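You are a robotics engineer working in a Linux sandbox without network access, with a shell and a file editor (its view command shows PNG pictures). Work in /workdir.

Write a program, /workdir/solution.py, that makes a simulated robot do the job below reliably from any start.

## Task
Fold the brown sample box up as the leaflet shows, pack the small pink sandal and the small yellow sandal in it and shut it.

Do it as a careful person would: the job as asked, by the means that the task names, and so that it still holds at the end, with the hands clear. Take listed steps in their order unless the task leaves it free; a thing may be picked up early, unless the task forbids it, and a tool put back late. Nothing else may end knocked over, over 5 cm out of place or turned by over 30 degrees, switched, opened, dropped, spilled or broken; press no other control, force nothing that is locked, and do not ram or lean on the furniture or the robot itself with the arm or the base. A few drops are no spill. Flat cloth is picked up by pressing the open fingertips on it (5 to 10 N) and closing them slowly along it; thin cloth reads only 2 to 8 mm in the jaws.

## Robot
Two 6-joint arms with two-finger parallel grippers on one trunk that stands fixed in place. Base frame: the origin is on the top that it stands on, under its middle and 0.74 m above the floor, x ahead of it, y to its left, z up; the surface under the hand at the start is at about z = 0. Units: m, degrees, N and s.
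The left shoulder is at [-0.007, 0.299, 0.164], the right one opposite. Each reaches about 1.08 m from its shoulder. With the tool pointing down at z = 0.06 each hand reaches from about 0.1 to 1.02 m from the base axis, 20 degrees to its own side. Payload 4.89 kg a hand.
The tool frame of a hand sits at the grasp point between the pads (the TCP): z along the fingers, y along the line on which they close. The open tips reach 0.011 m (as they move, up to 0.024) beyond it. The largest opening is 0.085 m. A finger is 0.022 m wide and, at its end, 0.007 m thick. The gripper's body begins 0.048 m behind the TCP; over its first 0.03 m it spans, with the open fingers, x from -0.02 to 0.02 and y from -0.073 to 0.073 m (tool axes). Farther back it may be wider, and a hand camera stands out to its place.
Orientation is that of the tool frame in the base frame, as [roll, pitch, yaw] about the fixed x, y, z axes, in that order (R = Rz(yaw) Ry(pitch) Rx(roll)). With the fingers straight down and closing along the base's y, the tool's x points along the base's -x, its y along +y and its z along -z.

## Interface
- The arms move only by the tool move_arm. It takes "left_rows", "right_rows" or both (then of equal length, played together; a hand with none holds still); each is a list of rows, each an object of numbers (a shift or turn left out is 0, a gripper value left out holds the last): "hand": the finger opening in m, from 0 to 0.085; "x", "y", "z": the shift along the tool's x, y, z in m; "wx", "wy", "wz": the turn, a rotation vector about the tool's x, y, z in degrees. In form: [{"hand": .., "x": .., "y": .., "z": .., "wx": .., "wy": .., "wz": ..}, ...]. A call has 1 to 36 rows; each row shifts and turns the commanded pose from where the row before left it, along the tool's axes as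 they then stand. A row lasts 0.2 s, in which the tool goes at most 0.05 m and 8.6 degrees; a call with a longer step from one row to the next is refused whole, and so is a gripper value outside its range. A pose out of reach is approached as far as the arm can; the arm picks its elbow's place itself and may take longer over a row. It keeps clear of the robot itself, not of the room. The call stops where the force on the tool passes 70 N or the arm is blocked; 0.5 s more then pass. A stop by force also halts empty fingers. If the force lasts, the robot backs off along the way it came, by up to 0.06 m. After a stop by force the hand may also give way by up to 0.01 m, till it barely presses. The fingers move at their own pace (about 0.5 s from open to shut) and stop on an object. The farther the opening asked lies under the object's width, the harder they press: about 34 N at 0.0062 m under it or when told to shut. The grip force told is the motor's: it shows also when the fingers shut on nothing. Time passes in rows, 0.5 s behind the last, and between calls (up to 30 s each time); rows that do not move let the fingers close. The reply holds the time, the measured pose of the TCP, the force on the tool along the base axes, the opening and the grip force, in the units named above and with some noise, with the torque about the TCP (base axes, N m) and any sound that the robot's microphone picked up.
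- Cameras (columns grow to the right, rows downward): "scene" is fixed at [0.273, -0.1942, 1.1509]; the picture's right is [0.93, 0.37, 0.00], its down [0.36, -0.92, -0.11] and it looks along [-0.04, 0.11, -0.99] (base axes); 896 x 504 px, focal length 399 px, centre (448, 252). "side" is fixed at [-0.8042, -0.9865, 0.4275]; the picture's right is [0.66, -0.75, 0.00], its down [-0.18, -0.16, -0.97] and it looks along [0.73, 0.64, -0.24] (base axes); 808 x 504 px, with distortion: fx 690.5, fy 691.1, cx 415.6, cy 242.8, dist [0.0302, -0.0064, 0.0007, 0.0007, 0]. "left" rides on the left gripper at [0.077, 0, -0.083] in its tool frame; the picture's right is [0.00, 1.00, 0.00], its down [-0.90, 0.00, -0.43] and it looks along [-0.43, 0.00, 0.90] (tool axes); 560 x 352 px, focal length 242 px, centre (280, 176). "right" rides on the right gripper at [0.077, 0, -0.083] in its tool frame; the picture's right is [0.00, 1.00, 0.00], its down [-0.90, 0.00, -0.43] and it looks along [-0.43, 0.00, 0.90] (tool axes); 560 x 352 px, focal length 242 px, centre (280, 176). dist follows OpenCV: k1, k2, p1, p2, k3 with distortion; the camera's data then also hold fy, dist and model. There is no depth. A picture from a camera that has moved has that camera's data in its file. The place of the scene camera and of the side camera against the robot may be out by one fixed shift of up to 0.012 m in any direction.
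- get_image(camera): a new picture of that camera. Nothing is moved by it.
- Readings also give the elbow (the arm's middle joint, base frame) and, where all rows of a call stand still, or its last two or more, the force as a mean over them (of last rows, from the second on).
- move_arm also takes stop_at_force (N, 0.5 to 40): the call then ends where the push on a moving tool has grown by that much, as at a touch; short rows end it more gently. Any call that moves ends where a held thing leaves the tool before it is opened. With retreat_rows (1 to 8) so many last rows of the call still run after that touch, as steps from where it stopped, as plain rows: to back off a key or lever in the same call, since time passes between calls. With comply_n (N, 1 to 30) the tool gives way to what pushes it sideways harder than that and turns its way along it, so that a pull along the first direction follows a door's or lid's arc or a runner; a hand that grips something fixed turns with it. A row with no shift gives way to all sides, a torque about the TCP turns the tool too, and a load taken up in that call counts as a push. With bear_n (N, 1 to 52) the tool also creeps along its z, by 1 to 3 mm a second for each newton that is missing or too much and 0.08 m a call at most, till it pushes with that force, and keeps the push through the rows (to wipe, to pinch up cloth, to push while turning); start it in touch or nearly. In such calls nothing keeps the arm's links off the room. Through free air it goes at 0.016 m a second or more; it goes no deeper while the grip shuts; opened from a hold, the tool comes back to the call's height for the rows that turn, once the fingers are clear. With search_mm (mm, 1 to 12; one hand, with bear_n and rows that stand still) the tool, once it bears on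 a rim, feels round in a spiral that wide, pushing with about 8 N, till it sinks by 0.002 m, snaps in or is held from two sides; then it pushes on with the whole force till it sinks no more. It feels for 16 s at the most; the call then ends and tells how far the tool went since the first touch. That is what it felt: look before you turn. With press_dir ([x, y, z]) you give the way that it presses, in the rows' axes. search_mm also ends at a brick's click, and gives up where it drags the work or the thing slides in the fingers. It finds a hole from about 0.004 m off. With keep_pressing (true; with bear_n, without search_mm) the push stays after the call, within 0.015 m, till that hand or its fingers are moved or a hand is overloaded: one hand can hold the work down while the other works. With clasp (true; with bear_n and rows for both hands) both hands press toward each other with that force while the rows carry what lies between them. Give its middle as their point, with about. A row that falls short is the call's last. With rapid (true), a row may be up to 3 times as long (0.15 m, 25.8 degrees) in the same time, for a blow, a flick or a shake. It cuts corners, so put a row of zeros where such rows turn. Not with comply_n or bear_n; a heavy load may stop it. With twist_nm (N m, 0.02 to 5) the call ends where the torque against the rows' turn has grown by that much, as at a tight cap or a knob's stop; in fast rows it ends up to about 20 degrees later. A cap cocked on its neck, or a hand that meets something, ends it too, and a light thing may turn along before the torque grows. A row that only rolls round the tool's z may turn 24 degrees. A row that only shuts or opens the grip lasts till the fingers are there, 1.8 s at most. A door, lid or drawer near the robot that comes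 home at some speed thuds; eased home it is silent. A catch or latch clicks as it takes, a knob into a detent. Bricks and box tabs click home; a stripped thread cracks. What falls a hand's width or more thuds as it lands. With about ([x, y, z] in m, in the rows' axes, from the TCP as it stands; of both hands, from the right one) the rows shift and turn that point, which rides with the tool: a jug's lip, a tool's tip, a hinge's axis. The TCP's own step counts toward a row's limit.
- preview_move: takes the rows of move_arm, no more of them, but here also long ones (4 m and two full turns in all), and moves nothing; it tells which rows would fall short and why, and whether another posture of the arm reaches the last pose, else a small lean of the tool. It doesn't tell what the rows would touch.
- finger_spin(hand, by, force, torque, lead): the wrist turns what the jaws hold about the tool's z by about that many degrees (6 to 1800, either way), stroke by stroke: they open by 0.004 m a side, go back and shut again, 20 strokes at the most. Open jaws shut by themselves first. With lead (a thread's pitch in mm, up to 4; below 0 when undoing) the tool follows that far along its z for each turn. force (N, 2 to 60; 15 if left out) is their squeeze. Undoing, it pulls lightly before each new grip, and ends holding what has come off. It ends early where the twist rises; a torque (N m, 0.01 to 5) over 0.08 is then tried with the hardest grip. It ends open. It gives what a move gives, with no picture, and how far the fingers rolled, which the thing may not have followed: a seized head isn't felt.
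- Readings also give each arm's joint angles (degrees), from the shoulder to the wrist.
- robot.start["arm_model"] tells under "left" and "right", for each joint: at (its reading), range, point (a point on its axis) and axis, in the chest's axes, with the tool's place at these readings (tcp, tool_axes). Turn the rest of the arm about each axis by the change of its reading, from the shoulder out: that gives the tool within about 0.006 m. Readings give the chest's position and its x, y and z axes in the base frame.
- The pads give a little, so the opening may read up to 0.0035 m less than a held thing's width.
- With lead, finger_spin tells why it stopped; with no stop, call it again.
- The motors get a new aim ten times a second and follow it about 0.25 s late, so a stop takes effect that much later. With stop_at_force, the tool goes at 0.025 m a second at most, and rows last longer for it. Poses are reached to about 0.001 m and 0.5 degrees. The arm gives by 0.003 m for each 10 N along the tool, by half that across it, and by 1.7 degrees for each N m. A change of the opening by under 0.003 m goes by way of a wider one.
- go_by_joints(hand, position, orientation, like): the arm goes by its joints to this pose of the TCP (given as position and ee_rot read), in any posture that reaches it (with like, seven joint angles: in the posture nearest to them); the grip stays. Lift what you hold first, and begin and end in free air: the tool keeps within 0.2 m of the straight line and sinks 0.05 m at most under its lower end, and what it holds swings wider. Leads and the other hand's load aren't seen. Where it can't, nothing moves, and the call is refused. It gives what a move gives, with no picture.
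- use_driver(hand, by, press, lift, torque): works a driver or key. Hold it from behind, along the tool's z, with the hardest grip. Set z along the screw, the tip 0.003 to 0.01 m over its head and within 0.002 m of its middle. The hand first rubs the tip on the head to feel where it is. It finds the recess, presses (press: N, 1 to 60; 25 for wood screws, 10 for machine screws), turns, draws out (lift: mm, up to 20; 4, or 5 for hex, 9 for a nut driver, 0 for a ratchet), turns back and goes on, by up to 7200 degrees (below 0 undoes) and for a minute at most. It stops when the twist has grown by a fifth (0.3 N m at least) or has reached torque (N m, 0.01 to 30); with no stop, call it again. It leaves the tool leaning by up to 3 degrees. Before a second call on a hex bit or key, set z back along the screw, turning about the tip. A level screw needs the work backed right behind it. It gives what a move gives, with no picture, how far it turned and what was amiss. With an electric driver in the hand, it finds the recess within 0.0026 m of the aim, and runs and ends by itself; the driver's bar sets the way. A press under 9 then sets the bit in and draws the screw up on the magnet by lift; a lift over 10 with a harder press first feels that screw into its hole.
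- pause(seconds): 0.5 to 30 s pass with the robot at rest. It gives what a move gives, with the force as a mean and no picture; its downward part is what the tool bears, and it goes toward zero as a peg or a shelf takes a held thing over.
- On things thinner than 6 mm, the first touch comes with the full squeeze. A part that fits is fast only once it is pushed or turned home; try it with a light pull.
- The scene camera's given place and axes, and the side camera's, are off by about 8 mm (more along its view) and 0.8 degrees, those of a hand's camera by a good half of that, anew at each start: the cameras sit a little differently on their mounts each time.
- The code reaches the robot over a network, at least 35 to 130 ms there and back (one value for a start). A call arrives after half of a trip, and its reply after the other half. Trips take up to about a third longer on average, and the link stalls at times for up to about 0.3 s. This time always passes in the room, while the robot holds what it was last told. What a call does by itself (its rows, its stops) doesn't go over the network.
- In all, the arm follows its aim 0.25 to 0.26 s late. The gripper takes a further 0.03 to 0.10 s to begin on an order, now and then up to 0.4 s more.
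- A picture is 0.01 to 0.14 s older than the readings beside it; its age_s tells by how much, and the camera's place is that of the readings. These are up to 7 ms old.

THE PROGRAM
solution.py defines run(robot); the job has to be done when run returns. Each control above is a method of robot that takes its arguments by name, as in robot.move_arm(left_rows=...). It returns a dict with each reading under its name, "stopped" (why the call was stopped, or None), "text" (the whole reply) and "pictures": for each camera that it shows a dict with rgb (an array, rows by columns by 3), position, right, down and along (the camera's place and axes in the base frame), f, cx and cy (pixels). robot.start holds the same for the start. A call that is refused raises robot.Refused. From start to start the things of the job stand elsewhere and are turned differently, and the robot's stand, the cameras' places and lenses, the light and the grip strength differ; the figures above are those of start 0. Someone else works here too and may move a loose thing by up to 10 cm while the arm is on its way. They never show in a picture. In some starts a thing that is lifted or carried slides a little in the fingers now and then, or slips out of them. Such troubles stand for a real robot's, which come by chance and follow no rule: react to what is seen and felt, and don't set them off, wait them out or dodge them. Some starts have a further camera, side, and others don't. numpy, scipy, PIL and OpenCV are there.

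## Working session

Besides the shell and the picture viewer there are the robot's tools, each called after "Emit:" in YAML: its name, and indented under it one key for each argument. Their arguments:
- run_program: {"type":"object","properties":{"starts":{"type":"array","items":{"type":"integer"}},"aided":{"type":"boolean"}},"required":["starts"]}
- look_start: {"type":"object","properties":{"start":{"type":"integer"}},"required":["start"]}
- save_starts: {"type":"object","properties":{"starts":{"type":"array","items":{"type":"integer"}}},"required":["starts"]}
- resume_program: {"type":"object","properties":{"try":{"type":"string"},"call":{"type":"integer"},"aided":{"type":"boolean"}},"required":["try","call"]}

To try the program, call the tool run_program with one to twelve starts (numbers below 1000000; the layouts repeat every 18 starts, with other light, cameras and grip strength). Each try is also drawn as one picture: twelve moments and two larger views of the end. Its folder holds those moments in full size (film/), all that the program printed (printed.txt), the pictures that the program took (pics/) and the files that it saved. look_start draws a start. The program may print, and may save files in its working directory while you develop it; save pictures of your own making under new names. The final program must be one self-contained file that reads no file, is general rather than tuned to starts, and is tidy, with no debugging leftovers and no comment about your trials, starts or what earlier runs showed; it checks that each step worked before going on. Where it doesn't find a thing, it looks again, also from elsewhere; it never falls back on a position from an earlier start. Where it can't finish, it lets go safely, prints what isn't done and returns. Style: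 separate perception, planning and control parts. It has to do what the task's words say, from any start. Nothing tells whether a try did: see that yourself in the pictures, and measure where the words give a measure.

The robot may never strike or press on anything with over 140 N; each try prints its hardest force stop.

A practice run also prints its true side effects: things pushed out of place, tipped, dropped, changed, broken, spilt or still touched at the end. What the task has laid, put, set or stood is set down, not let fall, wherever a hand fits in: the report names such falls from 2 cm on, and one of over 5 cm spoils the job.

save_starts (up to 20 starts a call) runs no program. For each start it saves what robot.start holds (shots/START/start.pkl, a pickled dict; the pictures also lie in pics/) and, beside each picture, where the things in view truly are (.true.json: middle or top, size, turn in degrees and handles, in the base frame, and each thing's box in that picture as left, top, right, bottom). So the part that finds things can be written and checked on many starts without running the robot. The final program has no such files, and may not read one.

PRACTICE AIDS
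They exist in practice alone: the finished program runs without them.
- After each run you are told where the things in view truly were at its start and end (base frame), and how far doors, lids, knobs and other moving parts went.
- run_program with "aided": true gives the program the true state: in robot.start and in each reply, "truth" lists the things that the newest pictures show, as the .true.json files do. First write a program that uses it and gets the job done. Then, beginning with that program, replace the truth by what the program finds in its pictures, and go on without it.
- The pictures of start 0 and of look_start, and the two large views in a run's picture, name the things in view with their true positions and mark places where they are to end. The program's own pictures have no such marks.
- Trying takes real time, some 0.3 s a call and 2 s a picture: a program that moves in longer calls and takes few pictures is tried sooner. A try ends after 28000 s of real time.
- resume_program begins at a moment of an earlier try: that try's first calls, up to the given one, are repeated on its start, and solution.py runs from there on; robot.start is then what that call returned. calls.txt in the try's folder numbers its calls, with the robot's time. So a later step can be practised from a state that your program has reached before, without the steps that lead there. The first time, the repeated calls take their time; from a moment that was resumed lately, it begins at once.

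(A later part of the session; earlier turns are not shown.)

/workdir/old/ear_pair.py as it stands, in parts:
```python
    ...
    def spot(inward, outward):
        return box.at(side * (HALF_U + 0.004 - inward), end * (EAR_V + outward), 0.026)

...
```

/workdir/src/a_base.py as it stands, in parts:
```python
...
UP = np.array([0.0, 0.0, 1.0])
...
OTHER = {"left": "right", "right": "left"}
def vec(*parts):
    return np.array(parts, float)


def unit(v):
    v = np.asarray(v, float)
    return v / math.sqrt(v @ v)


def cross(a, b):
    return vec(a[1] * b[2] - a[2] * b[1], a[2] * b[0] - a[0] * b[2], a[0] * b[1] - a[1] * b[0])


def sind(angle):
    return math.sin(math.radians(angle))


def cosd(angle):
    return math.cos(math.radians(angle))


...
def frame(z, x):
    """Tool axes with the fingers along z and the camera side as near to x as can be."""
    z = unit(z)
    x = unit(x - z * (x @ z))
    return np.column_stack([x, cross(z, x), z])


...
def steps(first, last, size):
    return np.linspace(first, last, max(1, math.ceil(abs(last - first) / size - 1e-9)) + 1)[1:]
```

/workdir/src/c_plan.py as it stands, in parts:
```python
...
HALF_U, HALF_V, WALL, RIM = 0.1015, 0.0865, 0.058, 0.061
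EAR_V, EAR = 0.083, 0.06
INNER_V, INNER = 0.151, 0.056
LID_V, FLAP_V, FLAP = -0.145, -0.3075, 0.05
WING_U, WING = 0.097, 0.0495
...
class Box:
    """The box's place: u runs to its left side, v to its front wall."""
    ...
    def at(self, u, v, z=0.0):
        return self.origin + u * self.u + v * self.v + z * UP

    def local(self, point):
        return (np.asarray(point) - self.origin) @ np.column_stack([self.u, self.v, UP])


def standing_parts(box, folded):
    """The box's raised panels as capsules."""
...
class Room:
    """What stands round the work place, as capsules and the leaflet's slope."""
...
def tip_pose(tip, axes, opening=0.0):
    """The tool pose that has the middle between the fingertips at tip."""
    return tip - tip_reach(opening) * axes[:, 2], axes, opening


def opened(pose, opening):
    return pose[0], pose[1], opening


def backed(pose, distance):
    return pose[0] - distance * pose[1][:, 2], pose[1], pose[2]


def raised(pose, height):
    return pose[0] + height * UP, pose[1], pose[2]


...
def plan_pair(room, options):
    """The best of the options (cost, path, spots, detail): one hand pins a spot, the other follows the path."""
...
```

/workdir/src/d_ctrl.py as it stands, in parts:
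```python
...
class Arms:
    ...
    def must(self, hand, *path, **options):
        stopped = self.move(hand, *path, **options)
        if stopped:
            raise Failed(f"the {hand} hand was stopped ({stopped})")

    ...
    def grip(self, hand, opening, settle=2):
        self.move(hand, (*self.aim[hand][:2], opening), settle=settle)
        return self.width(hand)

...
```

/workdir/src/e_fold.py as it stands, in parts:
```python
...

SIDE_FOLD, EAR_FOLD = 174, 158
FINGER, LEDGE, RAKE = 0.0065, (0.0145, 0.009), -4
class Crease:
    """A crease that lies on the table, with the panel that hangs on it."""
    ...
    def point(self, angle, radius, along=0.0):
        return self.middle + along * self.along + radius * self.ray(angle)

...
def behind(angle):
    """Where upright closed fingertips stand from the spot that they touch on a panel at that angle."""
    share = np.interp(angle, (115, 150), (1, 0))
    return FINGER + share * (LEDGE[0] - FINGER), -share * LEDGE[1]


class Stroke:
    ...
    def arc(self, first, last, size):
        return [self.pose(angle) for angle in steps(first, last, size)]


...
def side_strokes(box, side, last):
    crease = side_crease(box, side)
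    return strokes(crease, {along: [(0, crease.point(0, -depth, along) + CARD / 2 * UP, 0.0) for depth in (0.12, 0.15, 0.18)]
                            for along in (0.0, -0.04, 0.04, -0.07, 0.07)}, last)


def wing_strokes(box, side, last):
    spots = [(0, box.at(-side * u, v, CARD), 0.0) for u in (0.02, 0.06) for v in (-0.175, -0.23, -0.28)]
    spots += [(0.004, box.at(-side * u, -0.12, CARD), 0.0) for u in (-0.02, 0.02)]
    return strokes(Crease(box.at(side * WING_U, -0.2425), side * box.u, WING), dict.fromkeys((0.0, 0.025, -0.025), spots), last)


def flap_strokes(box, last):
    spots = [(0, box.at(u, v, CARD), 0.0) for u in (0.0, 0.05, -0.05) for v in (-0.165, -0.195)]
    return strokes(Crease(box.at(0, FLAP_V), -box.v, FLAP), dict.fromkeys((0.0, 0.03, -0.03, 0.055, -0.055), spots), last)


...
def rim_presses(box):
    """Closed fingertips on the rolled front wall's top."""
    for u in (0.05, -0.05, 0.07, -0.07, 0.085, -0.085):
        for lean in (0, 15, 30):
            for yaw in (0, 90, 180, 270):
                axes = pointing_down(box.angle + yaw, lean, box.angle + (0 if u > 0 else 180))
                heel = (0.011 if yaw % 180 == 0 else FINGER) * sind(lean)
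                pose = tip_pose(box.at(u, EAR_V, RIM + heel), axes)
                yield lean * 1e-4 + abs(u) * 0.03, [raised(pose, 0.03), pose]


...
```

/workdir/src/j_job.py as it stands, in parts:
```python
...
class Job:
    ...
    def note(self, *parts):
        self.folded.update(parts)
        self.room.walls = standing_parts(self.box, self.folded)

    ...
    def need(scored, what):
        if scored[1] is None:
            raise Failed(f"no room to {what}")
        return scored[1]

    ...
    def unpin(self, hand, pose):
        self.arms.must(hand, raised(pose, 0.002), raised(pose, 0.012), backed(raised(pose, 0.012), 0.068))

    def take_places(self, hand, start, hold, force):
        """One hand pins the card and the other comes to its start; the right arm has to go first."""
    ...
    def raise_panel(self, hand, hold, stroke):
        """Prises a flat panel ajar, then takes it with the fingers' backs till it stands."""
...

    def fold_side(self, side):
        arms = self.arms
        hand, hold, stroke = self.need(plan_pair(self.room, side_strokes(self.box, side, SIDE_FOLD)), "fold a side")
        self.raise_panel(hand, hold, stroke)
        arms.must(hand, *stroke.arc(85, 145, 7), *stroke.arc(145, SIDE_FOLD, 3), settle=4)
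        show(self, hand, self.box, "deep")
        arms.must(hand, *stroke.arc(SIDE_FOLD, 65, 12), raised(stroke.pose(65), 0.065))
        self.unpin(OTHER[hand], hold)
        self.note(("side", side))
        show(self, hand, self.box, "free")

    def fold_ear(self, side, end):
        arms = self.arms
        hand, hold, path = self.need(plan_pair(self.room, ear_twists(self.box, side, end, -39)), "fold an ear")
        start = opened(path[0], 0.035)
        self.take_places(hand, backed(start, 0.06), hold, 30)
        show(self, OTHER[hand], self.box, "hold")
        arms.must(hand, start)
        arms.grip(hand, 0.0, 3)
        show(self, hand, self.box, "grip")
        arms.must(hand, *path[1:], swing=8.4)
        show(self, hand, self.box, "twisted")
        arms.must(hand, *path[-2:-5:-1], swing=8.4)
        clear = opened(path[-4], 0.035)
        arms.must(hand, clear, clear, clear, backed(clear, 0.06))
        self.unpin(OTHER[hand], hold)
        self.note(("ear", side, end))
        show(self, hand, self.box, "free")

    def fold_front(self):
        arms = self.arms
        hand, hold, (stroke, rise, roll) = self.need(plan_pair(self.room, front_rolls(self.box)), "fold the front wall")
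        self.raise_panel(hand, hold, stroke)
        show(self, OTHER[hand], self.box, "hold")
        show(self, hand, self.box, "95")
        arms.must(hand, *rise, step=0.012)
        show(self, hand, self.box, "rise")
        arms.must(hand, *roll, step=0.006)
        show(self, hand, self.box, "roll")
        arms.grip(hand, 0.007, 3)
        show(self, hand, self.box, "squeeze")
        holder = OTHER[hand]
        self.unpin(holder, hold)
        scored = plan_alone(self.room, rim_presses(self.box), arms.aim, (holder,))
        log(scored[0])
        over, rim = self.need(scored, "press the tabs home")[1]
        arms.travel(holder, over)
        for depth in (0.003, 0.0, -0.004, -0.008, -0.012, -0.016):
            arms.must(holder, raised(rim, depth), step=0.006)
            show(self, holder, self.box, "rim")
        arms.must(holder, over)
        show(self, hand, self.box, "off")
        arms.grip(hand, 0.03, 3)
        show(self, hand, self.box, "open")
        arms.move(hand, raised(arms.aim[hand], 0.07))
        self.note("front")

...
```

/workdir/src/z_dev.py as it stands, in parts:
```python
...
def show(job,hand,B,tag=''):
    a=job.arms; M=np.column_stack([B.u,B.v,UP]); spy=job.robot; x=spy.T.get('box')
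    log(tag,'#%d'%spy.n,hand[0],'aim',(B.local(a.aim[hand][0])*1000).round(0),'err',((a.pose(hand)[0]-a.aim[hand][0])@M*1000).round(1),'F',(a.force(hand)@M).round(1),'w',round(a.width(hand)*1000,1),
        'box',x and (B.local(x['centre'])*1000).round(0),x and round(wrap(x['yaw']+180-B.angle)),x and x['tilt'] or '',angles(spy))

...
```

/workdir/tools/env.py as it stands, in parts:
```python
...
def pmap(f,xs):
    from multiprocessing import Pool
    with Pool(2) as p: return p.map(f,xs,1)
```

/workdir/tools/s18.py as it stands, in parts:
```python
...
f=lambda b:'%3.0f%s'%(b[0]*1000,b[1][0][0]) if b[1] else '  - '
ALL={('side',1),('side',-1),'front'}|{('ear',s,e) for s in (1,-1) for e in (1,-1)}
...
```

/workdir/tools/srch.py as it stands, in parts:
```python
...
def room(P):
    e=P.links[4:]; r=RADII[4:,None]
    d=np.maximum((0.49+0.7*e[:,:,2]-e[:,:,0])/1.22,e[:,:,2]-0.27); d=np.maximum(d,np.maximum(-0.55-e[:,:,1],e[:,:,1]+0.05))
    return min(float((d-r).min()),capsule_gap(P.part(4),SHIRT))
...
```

```bash
cd /workdir; cat >> src/e_fold.py <<'E'

def lid_point(box, swing, along, far, back=None):
    """A point of the lid, far from its crease, when it has swung that much; the back wall goes first."""
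    crease = Crease(box.at(0, -HALF_V), -box.v, 0)
    hinge = crease.point(min(90, 0.92 * swing) if back is None else back, -LID_V - HALF_V, along)
    return hinge + far * crease.ray(swing), crease


def rim_spots(box):
    return [(0, box.at(u, EAR_V + 0.002, RIM), 0.0) for u in (0.07, -0.07, 0.09, -0.09)]


def lid_lifts(box):
    """The lid is taken by its flap and stood up, so that it stays ajar."""
    spots = rim_spots(box) + [(-0.003, box.at(side * HALF_U, v, RIM), 0.0) for side in (1, -1) for v in (0.0, 0.05)]
    for along in (0.0, 0.04, -0.04):
        for camera in (1, -1):
            path = []
            for swing in (0, *steps(0, 90, 10)):
                corner, crease = lid_point(box, swing, along, LID)
                ray = crease.ray(90 + swing / 3)
                path.append((corner + 0.046 * ray, frame(-ray, camera * crease.along), 0.0))
            yield abs(along) * 0.03, [raised(opened(path[0], 0.07), 0.06), *path[::3]], spots, path


def jaws_between(box, along, rear, front, camera):
    """The pose that has the fingertips' inner edges at two places (v, z)."""
    rear, front = box.at(along, *rear), box.at(along, *front)
    down = cross(unit(front - rear), box.u)
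    return tip_pose((rear + front) / 2, frame(down * np.sign(-down[2]), camera * box.u), np.linalg.norm(front - rear))


def lid_shuts(box):
    """Closed fingers push the lid over; then one finger holds it while the other tucks the flap in."""
    def on_lid(gap, far=0.12, over=0.0):
        return vec(-HALF_V + far * cosd(gap) - over * sind(gap), RIM + far * sind(gap) + over * cosd(gap))

    for along in (-0.055, 0.055, -0.03, 0.03):
        spots = [spot for spot in rim_spots(box) if box.local(spot[1])[0] * along < 0]
        for camera in (1, -1):
            upright, sweep = frame(-UP, camera * box.u), []
            for swing in (25, *steps(25, 145, 8)):
                corner, crease = lid_point(box, swing, along, LID if swing <= 90 else np.interp(swing, (90, 130), (0.145, 0.125)))
                out, up = (LEDGE[0] - 0.002, -0.027) if swing <= 90 else behind(swing)
                sweep.append(tip_pose(corner - out * box.v + up * UP, upright))
            sweep[0] = (sweep[0][0] - 0.015 * box.v, *sweep[0][1:])
            held = on_lid(23)
            tuck = [jaws_between(box, along, rear, front, camera) for rear, front in (
                (held, on_lid(23, 0.1201, 1e-5)), (held, on_lid(23, 0.16, 0.004)), (held, on_lid(23, 0.2045, 0.008)),
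                (held, (0.1075, 0.097)), (held, (0.095, 0.096)), (held, (0.083, 0.093)), (held, (0.069, 0.091)),
                (on_lid(17), (0.072, 0.079)), (on_lid(12), (0.0745, 0.07)))]
            home = [jaws_between(box, along, rear, front, camera) for rear, front in (
                (on_lid(12), (0.09, 0.08)), (on_lid(12), on_lid(12, 0.18, 0.005)), (on_lid(12), on_lid(12, 0.145, 0.002)),
                (on_lid(0), on_lid(0, 0.145)))]
            yield 0.0, [raised(sweep[0], 0.1), *sweep[::3], tuck[2], tuck[3], tuck[6], tuck[-1], home[-1]], spots, (sweep, tuck, home)
E
sed -i 's/^LID_V, FLAP_V, FLAP = -0.145, -0.3075, 0.05/LID_V, LID, FLAP_V, FLAP = -0.145, 0.1625, -0.3075, 0.05/' src/c_plan.py
python3 - <<'E'
s=open('src/j_job.py').read()
a=s.index("    def fold_side("); b=s.index("    def fold_ear(")
s=s[:a]+'''    def fold_over(self, part, options, last):
        """Folds a flat panel far enough over that it springs back to where it belongs."""
        arms = self.arms
        hand, hold, stroke = self.need(plan_pair(self.room, options), f"fold the {part}")
        self.raise_panel(hand, hold, stroke)
        arms.must(hand, *stroke.arc(85, last - 25, 7), *stroke.arc(last - 25, last, 4), settle=3)
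        show(self, hand, self.box, "deep")
        arms.must(hand, *stroke.arc(last, 50, 12), raised(stroke.pose(50), 0.07))
        self.unpin(OTHER[hand], hold)
        self.note(part)
        show(self, hand, self.box, "free")

    def fold_side(self, side):
        self.fold_over(("side", side), side_strokes(self.box, side, SIDE_FOLD), SIDE_FOLD)

    def fold_wing(self, side):
        self.fold_over(("wing", side), wing_strokes(self.box, side, WING_FOLD), WING_FOLD)

    def fold_flap(self):
        self.fold_over("flap", flap_strokes(self.box, FLAP_FOLD), FLAP_FOLD)

    def lift_lid(self):
        arms = self.arms
        hand, hold, path = self.need(plan_pair(self.room, lid_lifts(self.box)), "lift the lid")
        start = opened(path[0], 0.07)
        self.take_places(hand, raised(start, 0.06), hold, 30)
        arms.must(hand, start)
        arms.grip(hand, 0.0, 3)
        show(self, hand, self.box, "grip")
        arms.must(hand, *path[1:])
        show(self, hand, self.box, "up")
        arms.must(hand, *path[-2:4:-1])
        clear = opened(path[5], 0.05)
        arms.must(hand, clear, clear, clear, backed(clear, 0.05))
        self.unpin(OTHER[hand], hold)
        show(self, hand, self.box, "free")

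    def shut_lid(self):
        arms = self.arms
        hand, hold, (sweep, tuck, home) = self.need(plan_pair(self.room, lid_shuts(self.box)), "shut the lid")
        self.take_places(hand, raised(sweep[0], 0.1), hold, 30)
        show(self, OTHER[hand], self.box, "hold")
        arms.must(hand, *sweep[:8])
        for pose in sweep[8:]:
            arms.must(hand, pose)
            show(self, hand, self.box, "sweep")
        for pose in tuck:
            arms.must(hand, pose, step=0.008)
            show(self, hand, self.box, "tuck")
        for pose in home:
            arms.must(hand, pose, step=0.008)
            show(self, hand, self.box, "home")
        arms.must(hand, raised(home[-1], -0.004))
        show(self, hand, self.box, "press")
        arms.must(hand, raised(home[-1], 0.08))
        show(self, hand, self.box, "free")
        self.unpin(OTHER[hand], hold)

'''+s[b:]
s=s.replace("arms.grip(hand, 0.007, 3)","arms.grip(hand, 0.004, 3)")
open('src/j_job.py','w').write(s)
s=open('src/e_fold.py').read()
s=s.replace("SIDE_FOLD, EAR_FOLD = 174, 158","SIDE_FOLD, EAR_FOLD, WING_FOLD, FLAP_FOLD = 174, 158, 178, 130")
s=s.replace("for u in (0.05, -0.05, 0.07, -0.07, 0.085, -0.085):","for u in (0.05, -0.05, 0.065, -0.065, 0.08, -0.08):")
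open('src/e_fold.py','w').write(s)
E
cat > tools/s19.py <<'E'
import os; os.environ['OPENBLAS_NUM_THREADS']='1'
import sys
exec(open('/workdir/tools/s18.py').read().split("def job")[0])
def job(a):
    B=Box(*a); room=Room(); o=[]
    room.walls=standing_parts(B,ALL); o+=['clr',[round(x*1000) for x in clear(B,1,1,1)],'L',f(plan_pair(room,wing_strokes(B,1,178))),'flap',f(plan_pair(room,flap_strokes(B,130)))]
    room.walls=standing_parts(B,ALL|{('wing',1),'flap'}); o+=['| clr',round(min(clear(B,0,1,0))*1000),'R',f(plan_pair(room,wing_strokes(B,-1,178)))]
    room.walls=None
    o+=['lift',f(plan_pair(room,lid_lifts(B))),'shut',f(plan_pair(room,lid_shuts(B)))]
    return a,*o
for r in pmap(job,eval(sys.argv[1])): print(*r)
E
python3 tools/s19.py "[(0.2,-0.135,28),(0.18,-0.13,30),(0.18,-0.16,40),(0.16,-0.19,45),(0.16,-0.2,50),(0.15,-0.21,55),(0.15,-0.22,57),(0.145,-0.21,68),(0.16,-0.2,62),(0.16,-0.19,64),(0.15,-0.19,66),(0.15,-0.16,62),(0.18,-0.1,20),(0.2,-0.1,10),(0.2,-0.06,10)]"
```

```text
(0.2, -0.135, 28) clr [30, 66, 16, 39, 32] L  27l flap  25r | clr 16 R   -  lift  30l shut  28l
(0.18, -0.13, 30) clr [44, 55, 7, 53, 41] L  18r flap  25r | clr 7 R   -  lift  23l shut  22l
(0.18, -0.16, 40) clr [55, 91, 42, 27, 35] L  27l flap  22r | clr 42 R   -  lift  20l shut  28l
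(0.16, -0.19, 45) clr [84, 100, 35, 31, 21] L  27l flap  22r | clr 28 R   -  lift  19l shut  21l
(0.16, -0.2, 50) clr [73, 103, 35, 15, 27] L  27l flap  28r | clr 27 R   -  lift  19l shut  19l
(0.15, -0.21, 55) clr [63, 96, 26, 12, 29] L  27l flap  28r | clr 26 R   -  lift  17l shut  17l
(0.15, -0.22, 57) clr [64, 98, 19, 7, 24] L  27l flap  28r | clr 19 R   -  lift  24l shut  14l
(0.145, -0.21, 68) clr [12, 71, 29, -6, 69] L   9l flap  12r | clr 29 R  18r lift  29r shut  -5l
(0.16, -0.2, 62) clr [22, 87, 43, -13, 59] L  19l flap  17r | clr 19 R  14r lift  28r shut  12l
(0.16, -0.19, 64) clr [4, 79, 53, -16, 75] L  10l flap  11r | clr 18 R  18r lift  17l shut  14l
(0.15, -0.19, 66) clr [-1, 67, 49, -9, 82] L   2l flap  13r | clr 26 R  17r lift  28r shut   5l
(0.15, -0.16, 62) clr [-14, 60, 74, -3, 99] L  -4r flap  25r | clr 29 R   5r lift  19l shut  18l
(0.18, -0.1, 20) clr [35, 15, -20, 86, 57] L  17r flap  23r | clr -20 R   -  lift  21l shut  21l
(0.2, -0.1, 10) clr [13, 29, -47, 107, 55] L  16r flap   0r | clr -47 R   -  lift  20l shut  17l
(0.2, -0.06, 10) clr [6, 24, -22, 107, 95] L  21r flap   1r | clr -22 R   -  lift  13l shut  15l
```

```bash
cd /workdir; ls; wc -l src/*.py; cat src/j_job.py
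```

```text
__pycache__
exp
old
pics
runs
shots
solution.py
src
start0
tools
v
   71 src/a_base.py
  143 src/b_kin.py
  196 src/c_plan.py
  147 src/d_ctrl.py
  211 src/e_fold.py
   32 src/f_pack.py
  242 src/j_job.py
   57 src/z_dev.py
 1099 total


# ----------------------------------------------------------------------------------------------
# Control: the job
# ----------------------------------------------------------------------------------------------

SIDE_PLACE, FRONT_PLACE = Box(0.2, -0.135, 28), Box(0.165, -0.15, -10)


class Job:
    def __init__(self, robot):
        self.robot, self.room = robot, Room()
        self.arms = Arms(robot, self.room)
        self.box, self.folded = None, set()

    def note(self, *parts):
        self.folded.update(parts)
        self.room.walls = standing_parts(self.box, self.folded)

    @staticmethod
    def need(scored, what):
        if scored[1] is None:
            raise Failed(f"no room to {what}")
        return scored[1]

    def press(self, hand, pose, force):
        arms = self.arms
        arms.travel(hand, backed(pose, 0.08))
        arms.must(hand, raised(pose, 0.004))
        self.bear_down(hand, pose, force)

    def bear_down(self, hand, pose, force):
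        arms = self.arms
        depth = force / 4500
        for _ in range(4):
            arms.must(hand, raised(pose, -depth), step=0.005)
            if arms.force(hand)[2] > force - 4:
                return
            depth += (force - arms.force(hand)[2]) / 2800
        raise Failed("the card isn't felt under the fingertips")

    def unpin(self, hand, pose):
        self.arms.must(hand, raised(pose, 0.002), raised(pose, 0.012), backed(raised(pose, 0.012), 0.068))

    def take_places(self, hand, start, hold, force):
        """One hand pins the card and the other comes to its start; the right arm has to go first."""
        arms = self.arms
        right = start if hand == "right" else backed(hold, 0.08)
        if arms.plan_travel("right", right, arms.posture("left")) is None:
            arms.rest("left")
        if hand == "right":
            arms.travel(hand, start)
            self.press("left", hold, force)
        else:
            self.press("right", hold, force)
            arms.travel(hand, start)

    def prise_edge(self, hand, stroke):
        """Pushes on a flat panel's edge and takes it along upward, so that it stays ajar."""
        arms, out = self.arms, stroke.crease.out
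        radius, depth = stroke.crease.reach + 0.006, 0.0025
        arms.settle(hand, stroke.start)
        for _ in range(3):
            if arms.move(hand, stroke.at(radius + FINGER, -depth, RAKE), step=0.004):
                return
            if arms.force(hand)[2] > 5:
                break
            depth += (8 - arms.force(hand)[2]) / 3500
        ground = arms.pose(hand)[0][2]
        show(self, hand, self.box, "ground")
        radius -= 0.008
        for _ in range(6):
            if arms.move(hand, stroke.at(radius + FINGER, -depth, RAKE), step=0.004) or arms.pose(hand)[0][2] > ground + 0.0018:
                show(self, hand, self.box, "over")
                return
            felt = arms.force(hand) @ out
            show(self, hand, self.box, "push")
            if felt > 10:
                break
            radius -= min(0.0035, (13 - felt) / 2000)
        arms.move(hand, *stroke.prise(radius, depth))
        show(self, hand, self.box, "prised")

    def raise_panel(self, hand, hold, stroke):
        """Prises a flat panel ajar, then takes it with the fingers' backs till it stands."""
        arms, holder = self.arms, OTHER[hand]
        self.take_places(hand, raised(stroke.start, 0.085), hold, 40)
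        ajar = False
        for _ in range(8):
            if not ajar:
                self.prise_edge(hand, stroke)
            arms.must(hand, raised(stroke.start, max(arms.aim[hand][0][2] - stroke.start[0][2], 0.0)), stroke.start, step=0.02)
            show(self, hand, self.box, "ajar")
            arms.move(hand, stroke.pose(15), *stroke.arc(15, 85, 7))
            show(self, hand, self.box, "85")
            ajar = arms.force(hand)[2] > 8
            if not ajar and arms.force(hand) @ stroke.crease.out > 1.8:
                return
            if arms.force(holder)[2] < 25:
                self.bear_down(holder, hold, 40)
            if not ajar:
                arms.must(hand, raised(stroke.start, 0.04))
        raise Failed("the fingertips don't catch the panel's edge")

    def fold_over(self, part, options, last):
        """Folds a flat panel far enough over that it springs back to where it belongs."""
        arms = self.arms
        hand, hold, stroke = self.need(plan_pair(self.room, options), f"fold the {part}")
        self.raise_panel(hand, hold, stroke)
        arms.must(hand, *stroke.arc(85, last - 25, 7), *stroke.arc(last - 25, last, 4), settle=3)
        show(self, hand, self.box, "deep")
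        arms.must(hand, *stroke.arc(last, 50, 12), raised(stroke.pose(50), 0.07))
        self.unpin(OTHER[hand], hold)
        self.note(part)
        show(self, hand, self.box, "free")

    def fold_side(self, side):
        self.fold_over(("side", side), side_strokes(self.box, side, SIDE_FOLD), SIDE_FOLD)

    def fold_wing(self, side):
        self.fold_over(("wing", side), wing_strokes(self.box, side, WING_FOLD), WING_FOLD)

    def fold_flap(self):
        self.fold_over("flap", flap_strokes(self.box, FLAP_FOLD), FLAP_FOLD)

    def lift_lid(self):
        arms = self.arms
        hand, hold, path = self.need(plan_pair(self.room, lid_lifts(self.box)), "lift the lid")
        start = opened(path[0], 0.07)
        self.take_places(hand, raised(start, 0.06), hold, 30)
        arms.must(hand, start)
        arms.grip(hand, 0.0, 3)
        show(self, hand, self.box, "grip")
        arms.must(hand, *path[1:])
        show(self, hand, self.box, "up")
        arms.must(hand, *path[-2:4:-1])
        clear = opened(path[5], 0.05)
        arms.must(hand, clear, clear, clear, backed(clear, 0.05))
        self.unpin(OTHER[hand], hold)
        show(self, hand, self.box, "free")

    def shut_lid(self):
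        arms = self.arms
        hand, hold, (sweep, tuck, home) = self.need(plan_pair(self.room, lid_shuts(self.box)), "shut the lid")
        self.take_places(hand, raised(sweep[0], 0.1), hold, 30)
        show(self, OTHER[hand], self.box, "hold")
        arms.must(hand, *sweep[:8])
        for pose in sweep[8:]:
            arms.must(hand, pose)
            show(self, hand, self.box, "sweep")
        for pose in tuck:
            arms.must(hand, pose, step=0.008)
            show(self, hand, self.box, "tuck")
        for pose in home:
            arms.must(hand, pose, step=0.008)
            show(self, hand, self.box, "home")
        arms.must(hand, raised(home[-1], -0.004))
        show(self, hand, self.box, "press")
        arms.must(hand, raised(home[-1], 0.08))
        show(self, hand, self.box, "free")
        self.unpin(OTHER[hand], hold)

    def fold_ear(self, side, end):
        arms = self.arms
        hand, hold, path = self.need(plan_pair(self.room, ear_twists(self.box, side, end, -39)), "fold an ear")
        start = opened(path[0], 0.035)
        self.take_places(hand, backed(start, 0.06), hold, 30)
        show(self, OTHER[hand], self.box, "hold")
        arms.must(hand, start)
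        arms.grip(hand, 0.0, 3)
        show(self, hand, self.box, "grip")
        arms.must(hand, *path[1:], swing=8.4)
        show(self, hand, self.box, "twisted")
        arms.must(hand, *path[-2:-5:-1], swing=8.4)
        clear = opened(path[-4], 0.035)
        arms.must(hand, clear, clear, clear, backed(clear, 0.06))
        self.unpin(OTHER[hand], hold)
        self.note(("ear", side, end))
        show(self, hand, self.box, "free")

    def fold_front(self):
        arms = self.arms
        hand, hold, (stroke, rise, roll) = self.need(plan_pair(self.room, front_rolls(self.box)), "fold the front wall")
        self.raise_panel(hand, hold, stroke)
        show(self, OTHER[hand], self.box, "hold")
        show(self, hand, self.box, "95")
        arms.must(hand, *rise, step=0.012)
        show(self, hand, self.box, "rise")
        arms.must(hand, *roll, step=0.006)
        show(self, hand, self.box, "roll")
        arms.grip(hand, 0.004, 3)
        show(self, hand, self.box, "squeeze")
        holder = OTHER[hand]
        self.unpin(holder, hold)
        scored = plan_alone(self.room, rim_presses(self.box), arms.aim, (holder,))
        log(scored[0])
        over, rim = self.need(scored, "press the tabs home")[1]
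        arms.travel(holder, over)
        for depth in (0.003, 0.0, -0.004, -0.008, -0.012, -0.016):
            arms.must(holder, raised(rim, depth), step=0.006)
            show(self, holder, self.box, "rim")
        arms.must(holder, over)
        show(self, hand, self.box, "off")
        arms.grip(hand, 0.03, 3)
        show(self, hand, self.box, "open")
        arms.move(hand, raised(arms.aim[hand], 0.07))
        self.note("front")

    def alone(self, options, what):
        hand, path = self.need(plan_alone(self.room, options, REST), what)
        self.arms.rest(OTHER[hand])
        self.arms.travel(hand, path[0])
        return hand, path

    def carry(self, goal, sides):
        arms = self.arms
        hand, path = self.alone(carry_paths(self.box, goal, sides), "move the box")
        arms.must(hand, path[1])
        arms.must(hand, path[2], path[3], step=0.008, settle=2)
        show(self, hand, self.box, "shut")
        arms.must(hand, *path[4:], settle=1)
        show(self, hand, goal, "there")
        position, axes, _ = arms.aim[hand]
        out = unit((position - goal.origin) @ goal.u * goal.u)
        clear = (position + 0.016 * out, axes, 0.07)
        arms.must(hand, (position, axes, 0.035), (position, axes, 0.035), clear, clear, backed(clear, 0.07))
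        self.box = goal
        self.note()
        show(self, hand, goal, "free")

    def move_sandal(self, sandal, goals, height=0.0):
        arms = self.arms
        hand, (over, pick, above, place) = self.alone(sandal_moves(sandal, goals, height), "move a sandal")
        arms.must(hand, pick)
        width = arms.grip(hand, 0.02, 3)
        show(self, hand, self.box, "gripped")
        arms.must(hand, (*over[:2], 0.02))
        arms.travel(hand, (*above[:2], 0.02))
        arms.must(hand, raised((*place[:2], 0.02), 0.001), settle=1)
        show(self, hand, self.box, "down")
        arms.grip(hand, width + 0.012)
        arms.must(hand, raised(arms.aim[hand], 0.11))
```

```bash
cd /workdir; cat src/e_fold.py; cat src/z_dev.py; cat tools/b.sh tools/l.sh; cat exp/x12.py
```

```text
# ----------------------------------------------------------------------------------------------
# Planning: the folds
# ----------------------------------------------------------------------------------------------

SIDE_FOLD, EAR_FOLD, WING_FOLD, FLAP_FOLD = 174, 158, 178, 130
FINGER, LEDGE, RAKE = 0.0065, (0.0145, 0.009), -4


class Crease:
    """A crease that lies on the table, with the panel that hangs on it."""

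    def __init__(self, middle, out, reach):
        self.middle, self.out, self.reach = middle + CARD / 2 * UP, out, reach
        self.along = cross(UP, out)

    def ray(self, angle):
        return cosd(angle) * self.out + sind(angle) * UP

    def point(self, angle, radius, along=0.0):
        return self.middle + along * self.along + radius * self.ray(angle)

    def grasp(self, angle, along, camera, opening, radius=0.05):
        return self.point(angle, radius, along), frame(-self.ray(angle), camera * self.along), opening


def side_crease(box, side):
    return Crease(box.at(side * HALF_U, 0), side * box.u, WALL + 0.0005)


def behind(angle):
    """Where upright closed fingertips stand from the spot that they touch on a panel at that angle."""
    share = np.interp(angle, (115, 150), (1, 0))
    return FINGER + share * (LEDGE[0] - FINGER), -share * LEDGE[1]


class Stroke:
    """Closed fingertips on a flat panel: they push on its edge while it rises, then on its back."""

    def __init__(self, crease, along, yaw, lean):
        self.crease, self.along, self.lean = crease, along, lean
        self.axes = pointing_down(azimuth(crease.out) + yaw)
        self.start = self.at(crease.reach + FINGER + 0.009, 0.006, RAKE)

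    def at(self, out, up, lean=0.0, along=None):
        """The fingertips that far out from the crease and over the table."""
        crease = self.crease
        tip = crease.point(0, out, self.along if along is None else along) + (up - CARD / 2) * UP
        return tip_pose(tip, turn(crease.along, lean) @ self.axes)

    def prise(self, radius, depth):
        """The arc on which friction takes the edge along."""
        return [self.at(radius * cosd(angle) + FINGER, radius * sind(angle) - depth, RAKE)
                for angle in (3, 7, 13, 20, 28, 36, 44, 52, 60, 68)]

    def pose(self, angle):
        reach = self.crease.reach
        if angle <= 90:
            return self.at(reach * cosd(angle) + LEDGE[0] - 0.002, max(0.002, reach * sind(angle) - 0.019))
        out, up = behind(angle)
        return self.at((reach - 0.008) * cosd(angle) + out - 0.002, (reach - 0.008) * sind(angle) + up,
                       self.lean * np.interp(angle, (90, 135), (0, 1)),
                       np.interp(angle, (90, 150), (self.along, np.clip(self.along, -0.055, 0.055))))

    def arc(self, first, last, size):
        return [self.pose(angle) for angle in steps(first, last, size)]


def strokes(crease, places, last):
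    """The ways to fold a flat panel over; places tells, for each place along its edge, the spots to pin."""
    for along, spots in places.items():
        for lean in (0, 25):
            for yaw in (90, -90):
                stroke = Stroke(crease, along, yaw, lean)
                yield lean * 2e-4, [raised(stroke.start, 0.085), stroke.start] + stroke.arc(45, last, 45), spots, stroke


def side_strokes(box, side, last):
    crease = side_crease(box, side)
    return strokes(crease, {along: [(0, crease.point(0, -depth, along) + CARD / 2 * UP, 0.0) for depth in (0.12, 0.15, 0.18)]
                            for along in (0.0, -0.04, 0.04, -0.07, 0.07)}, last)


def wing_strokes(box, side, last):
    spots = [(0, box.at(-side * u, v, CARD), 0.0) for u in (0.02, 0.06) for v in (-0.175, -0.23, -0.28)]
    spots += [(0.004, box.at(-side * u, -0.12, CARD), 0.0) for u in (-0.02, 0.02)]
    return strokes(Crease(box.at(side * WING_U, -0.2425), side * box.u, WING), dict.fromkeys((0.0, 0.025, -0.025), spots), last)


def flap_strokes(box, last):
    spots = [(0, box.at(u, v, CARD), 0.0) for u in (0.0, 0.05, -0.05) for v in (-0.165, -0.195)]
    return strokes(Crease(box.at(0, FLAP_V), -box.v, FLAP), dict.fromkeys((0.0, 0.03, -0.03, 0.055, -0.055), spots), last)


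def ear_twists(box, side, end, first):
    """An ear is grasped from above and turned round its upright crease."""
    corner, out = box.at(side * HALF_U, end * EAR_V, 0.031), side * box.u
    spots = [(0, box.at(u, v, CARD), 0.0) for u, v in ((0, 0.18), (0.08, 0.19), (-0.08, 0.19), (-side * 0.04, -end * 0.03),
                                                       (0, -0.18), (0.08, -0.22), (0.12, -0.25), (0.07, -0.335))]
    for lean in (0, 15, -15):
        for camera in (1, -1):
            path = []
            for angle in (first, *steps(first, EAR_FOLD, 20)):
                ray = cosd(angle) * end * box.v - sind(angle) * out
                axes = frame(-cosd(lean) * UP - sind(lean) * ray, camera * ray)
                path.append(tip_pose(corner + (0.045 - 0.01 * sind(lean)) * ray, axes))
            yield abs(lean) * 2e-4, path[::2] + path[-1:], spots, path


def front_rolls(box):
    """The inner wall is raised and pushed on till the front wall stands; then the jaws roll it in."""
    crease = Crease(box.at(0, INNER_V - 0.002), box.v, WALL)
    for along in (0.0, 0.02, -0.02):
        spots = [(0, box.at(u, v, CARD), 0.0) for u in (0.0, 0.035, -0.035) for v in (-0.03, -0.05)]
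        for yaw in (90, -90):
            stroke = Stroke(crease, along, yaw, 0)
            rise, roll = [], []
            for front, hook, radius in ((0, 100, 0.036), (20, 92, 0.034), (45, 85, 0.033), (70, 80, 0.033),
                                        (88, 80, 0.035), (90, 86, 0.04)):
                fold = Crease(box.at(0, HALF_V), box.v, 0).point(front, INNER_V - 0.002 - HALF_V, along)
                tip = fold + radius * crease.ray(front + hook) + CARD / 2 * crease.ray(front + hook - 90)
                out, up = behind(front + hook)
                rise.append(tip_pose(tip + out * box.v + up * UP, stroke.axes))
            for inner, outer, z in ((0.052, 0.08, 0.068), (0.052, 0.115, 0.068), (0.052, 0.115, 0.054),
                                    (0.052, 0.09, 0.05), (0.056, 0.088, 0.04), (0.063, 0.088, 0.03),
                                    (0.072, 0.088, 0.025)):
                roll.append(tip_pose(box.at(0, (inner + outer) / 2, z) + along * crease.along, stroke.axes, outer - inner))
            path = [raised(stroke.start, 0.085), stroke.start, rise[2], rise[-1], roll[2], roll[-1]]
            yield abs(along) * 0.1, path, spots, (stroke, rise, roll)


def rim_presses(box):
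    """Closed fingertips on the rolled front wall's top."""
    for u in (0.05, -0.05, 0.065, -0.065, 0.08, -0.08):
        for lean in (0, 15, 30):
            for yaw in (0, 90, 180, 270):
                axes = pointing_down(box.angle + yaw, lean, box.angle + (0 if u > 0 else 180))
                heel = (0.011 if yaw % 180 == 0 else FINGER) * sind(lean)
                pose = tip_pose(box.at(u, EAR_V, RIM + heel), axes)
                yield lean * 1e-4 + abs(u) * 0.03, [raised(pose, 0.03), pose]


def carry_paths(box, goal, sides=(1, -1)):
    """The box is slid to the goal by a side wall."""
    swing = wrap(goal.angle - box.angle)
    count = max(1, math.ceil(abs(swing) / 7), math.ceil(np.linalg.norm(goal.origin - box.origin) / 0.02))
    stages = [Box(*(box.origin + (goal.origin - box.origin) * share)[:2], box.angle + swing * share)
              for share in np.linspace(0, 1, count + 1)[1:]]
    for side in sides:
        for along in (0.0, 0.03, -0.03):
            for camera in (1, -1):
                crease = side_crease(box, side)
                held = crease.grasp(90, along, camera, 0.0)
                start = (held[0] + 0.016 * crease.out, held[1], 0.07)
                yield abs(along) * 0.05, [backed(start, 0.06), start, (*held[:2], 0.035), held] + [
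                    side_crease(stage, side).grasp(90, along, camera, 0.0) for stage in stages]

def lid_point(box, swing, along, far, back=None):
    """A point of the lid, far from its crease, when it has swung that much; the back wall goes first."""
    crease = Crease(box.at(0, -HALF_V), -box.v, 0)
    hinge = crease.point(min(90, 0.92 * swing) if back is None else back, -LID_V - HALF_V, along)
    return hinge + far * crease.ray(swing), crease


def rim_spots(box):
    return [(0, box.at(u, EAR_V + 0.002, RIM), 0.0) for u in (0.07, -0.07, 0.09, -0.09)]


def lid_lifts(box):
    """The lid is taken by its flap and stood up, so that it stays ajar."""
    spots = rim_spots(box) + [(-0.003, box.at(side * HALF_U, v, RIM), 0.0) for side in (1, -1) for v in (0.0, 0.05)]
    for along in (0.0, 0.04, -0.04):
        for camera in (1, -1):
            path = []
            for swing in (0, *steps(0, 90, 10)):
                corner, crease = lid_point(box, swing, along, LID)
                ray = crease.ray(90 + swing / 3)
                path.append((corner + 0.046 * ray, frame(-ray, camera * crease.along), 0.0))
            yield abs(along) * 0.03, [raised(opened(path[0], 0.07), 0.06), *path[::3]], spots, path


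def jaws_between(box, along, rear, front, camera):
    """The pose that has the fingertips' inner edges at two places (v, z)."""
    rear, front = box.at(along, *rear), box.at(along, *front)
    down = cross(unit(front - rear), box.u)
    return tip_pose((rear + front) / 2, frame(down * np.sign(-down[2]), camera * box.u), np.linalg.norm(front - rear))


def lid_shuts(box):
    """Closed fingers push the lid over; then one finger holds it while the other tucks the flap in."""
    def on_lid(gap, far=0.12, over=0.0):
        return vec(-HALF_V + far * cosd(gap) - over * sind(gap), RIM + far * sind(gap) + over * cosd(gap))

    for along in (-0.055, 0.055, -0.03, 0.03):
        spots = [spot for spot in rim_spots(box) if box.local(spot[1])[0] * along < 0]
        for camera in (1, -1):
            upright, sweep = frame(-UP, camera * box.u), []
            for swing in (25, *steps(25, 145, 8)):
                corner, crease = lid_point(box, swing, along, LID if swing <= 90 else np.interp(swing, (90, 130), (0.145, 0.125)))
                out, up = (LEDGE[0] - 0.002, -0.027) if swing <= 90 else behind(swing)
                sweep.append(tip_pose(corner - out * box.v + up * UP, upright))
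            sweep[0] = (sweep[0][0] - 0.015 * box.v, *sweep[0][1:])
            held = on_lid(23)
            tuck = [jaws_between(box, along, rear, front, camera) for rear, front in (
                (held, on_lid(23, 0.1201, 1e-5)), (held, on_lid(23, 0.16, 0.004)), (held, on_lid(23, 0.2045, 0.008)),
                (held, (0.1075, 0.097)), (held, (0.095, 0.096)), (held, (0.083, 0.093)), (held, (0.069, 0.091)),
                (on_lid(17), (0.072, 0.079)), (on_lid(12), (0.0745, 0.07)))]
            home = [jaws_between(box, along, rear, front, camera) for rear, front in (
                (on_lid(12), (0.09, 0.08)), (on_lid(12), on_lid(12, 0.18, 0.005)), (on_lid(12), on_lid(12, 0.145, 0.002)),
                (on_lid(0), on_lid(0, 0.145)))]
            yield 0.0, [raised(sweep[0], 0.1), *sweep[::3], tuck[2], tuck[3], tuck[6], tuck[-1], home[-1]], spots, (sweep, tuck, home)

import time, pickle, json
QUIET=False
_AIM=open('aims.txt','w')
np.set_printoptions(suppress=True,linewidth=200)
_LOG=open('log.txt','w')
def log(*a): print(*a,file=_LOG,flush=True)
class Spy:
    """Wraps the robot: counts calls, logs notes, keeps the truth."""
    def __init__(s,robot):
        s.job=None; s.r=robot; s.start=robot.start; s.n=0; s.T={}; s.take(robot.start); s.Refused=robot.Refused; s.t=0
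    def mark(s):
        if s.job: print(json.dumps([s.n,{h:[v[0].tolist(),v[1].tolist(),v[2]] for h,v in s.job.arms.aim.items()}]),file=_AIM,flush=True)
    def take(s,rep):
        if 'truth' in rep: s.T={t['name'].replace('brown sample box','').strip() or 'box':t for t in rep['truth']}
        s.t=rep.get('time',0)
    def __getattr__(s,k):
        def f(**kw):
            s.mark()
            rep=getattr(s.r,k)(**kw)
            if k!='preview_move': s.n+=1
            s.take(rep)
            if k=='move_arm':
                nt=[l[:170] for l in rep['text'].split('\n') if l and not re.match(r'(time|left_|right_|chest|left joints|right joints)',l) and 'stops so far' not in l]
                if nt and not QUIET: log('  NOTE #%d'%s.n,nt,[(rep[h+'_position'],rep[h+'_contact_force'],rep[h+'_moment']) for h in HANDS if h+'_rows' in kw])
            return rep
        return f
def angles(spy):
    sh=lambda k:''.join(w[0] for w in k.split()) if ' ' in k else k
    return ' '.join('%s=%.0f'%(sh(k),v['now']) for k,v in sorted(spy.T.items()) if 'now' in v and abs(v['now'])>0.7)
def true_box(spy):
    T=spy.T; b=T['box']; az=b['yaw']+180; est=[]
    for k,t in T.items():
        if k in('left side','right side','front wall','back wall'):
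            a=azimuth(t['axis']); est.append(wrap((a-az)*4)/4)
    B=Box(*b['centre'][:2],az); d=[]
    for k,t in T.items():
        if k in('lid flap','inner wall','lid') and 'pivot' in t and t['pivot'][2]<0.006:
            l=B.local(t['pivot']); d.append((l[1],l[0]))
    if d:
        d=np.array(d); az-=math.degrees((d[:,0]*d[:,1]).sum()/(d[:,0]**2).sum())
    return Box(*b['centre'][:2],az)
def show(job,hand,B,tag=''):
    a=job.arms; M=np.column_stack([B.u,B.v,UP]); spy=job.robot; x=spy.T.get('box')
    log(tag,'#%d'%spy.n,hand[0],'aim',(B.local(a.aim[hand][0])*1000).round(0),'err',((a.pose(hand)[0]-a.aim[hand][0])@M*1000).round(1),'F',(a.force(hand)@M).round(1),'w',round(a.width(hand)*1000,1),
        'box',x and (B.local(x['centre'])*1000).round(0),x and round(wrap(x['yaw']+180-B.angle)),x and x['tilt'] or '',angles(spy))

def begin(robot):
    spy=Spy(robot); job=spy.job=Job(spy)
    if RESUME:
        spy.n=RESUME[0]
        if RESUME[1]: job.arms.aim={h:(np.array(v[0]),np.array(v[1]),v[2]) for h,v in RESUME[1].items()}
    def see(*parts): job.box=true_box(spy); job.note(*parts); log('SEE #%d'%spy.n,job.box.origin,round(job.box.angle,1),'t',spy.t,angles(spy)); spy.mark(); return job.box
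    return spy,job,job.arms,see
def true_sandal(spy,c):
    t=spy.T['small %s sandal'%c]; return Sandal(*t['centre'][:2],t['yaw'])
ALL={('side',1),('side',-1)}|{('ear',s,e) for s in (1,-1) for e in (1,-1)}
#!/bin/bash
# b.sh exp.py [run call]
cd /workdir; cat src/[a-y]_*.py src/z_dev.py $1 > solution.py
python3 - $2 $3 >> solution.py <<'P'
import sys,json,glob
r=None
if len(sys.argv)>2:
    r=[int(sys.argv[2]),None]
    for f in glob.glob('runs/%s*/**/aims.txt'%sys.argv[1],recursive=True):
        for l in open(f):
            j=json.loads(l)
            if j[0]==r[0]: r=j
print('RESUME=',r)
print('''_run=run
def run(robot):
    import traceback
    try: _run(robot)
    except Exception as e: log('EXC',repr(e)[:300],[f.lineno for f in traceback.extract_tb(e.__traceback__)],traceback.extract_tb(e.__traceback__)[-1].line)''')
P
python3 -m py_compile solution.py; date
#!/bin/bash
cd /workdir; d=$(ls -d runs/* | sort | tail -n ${1:-1} | head -n 1); echo $d; cat $(find $d -name log.txt) | cut -c1-260
def run(robot):
    spy,job,a,see=begin(robot); box=see(*ALL)
    job.fold_front(); see()
```

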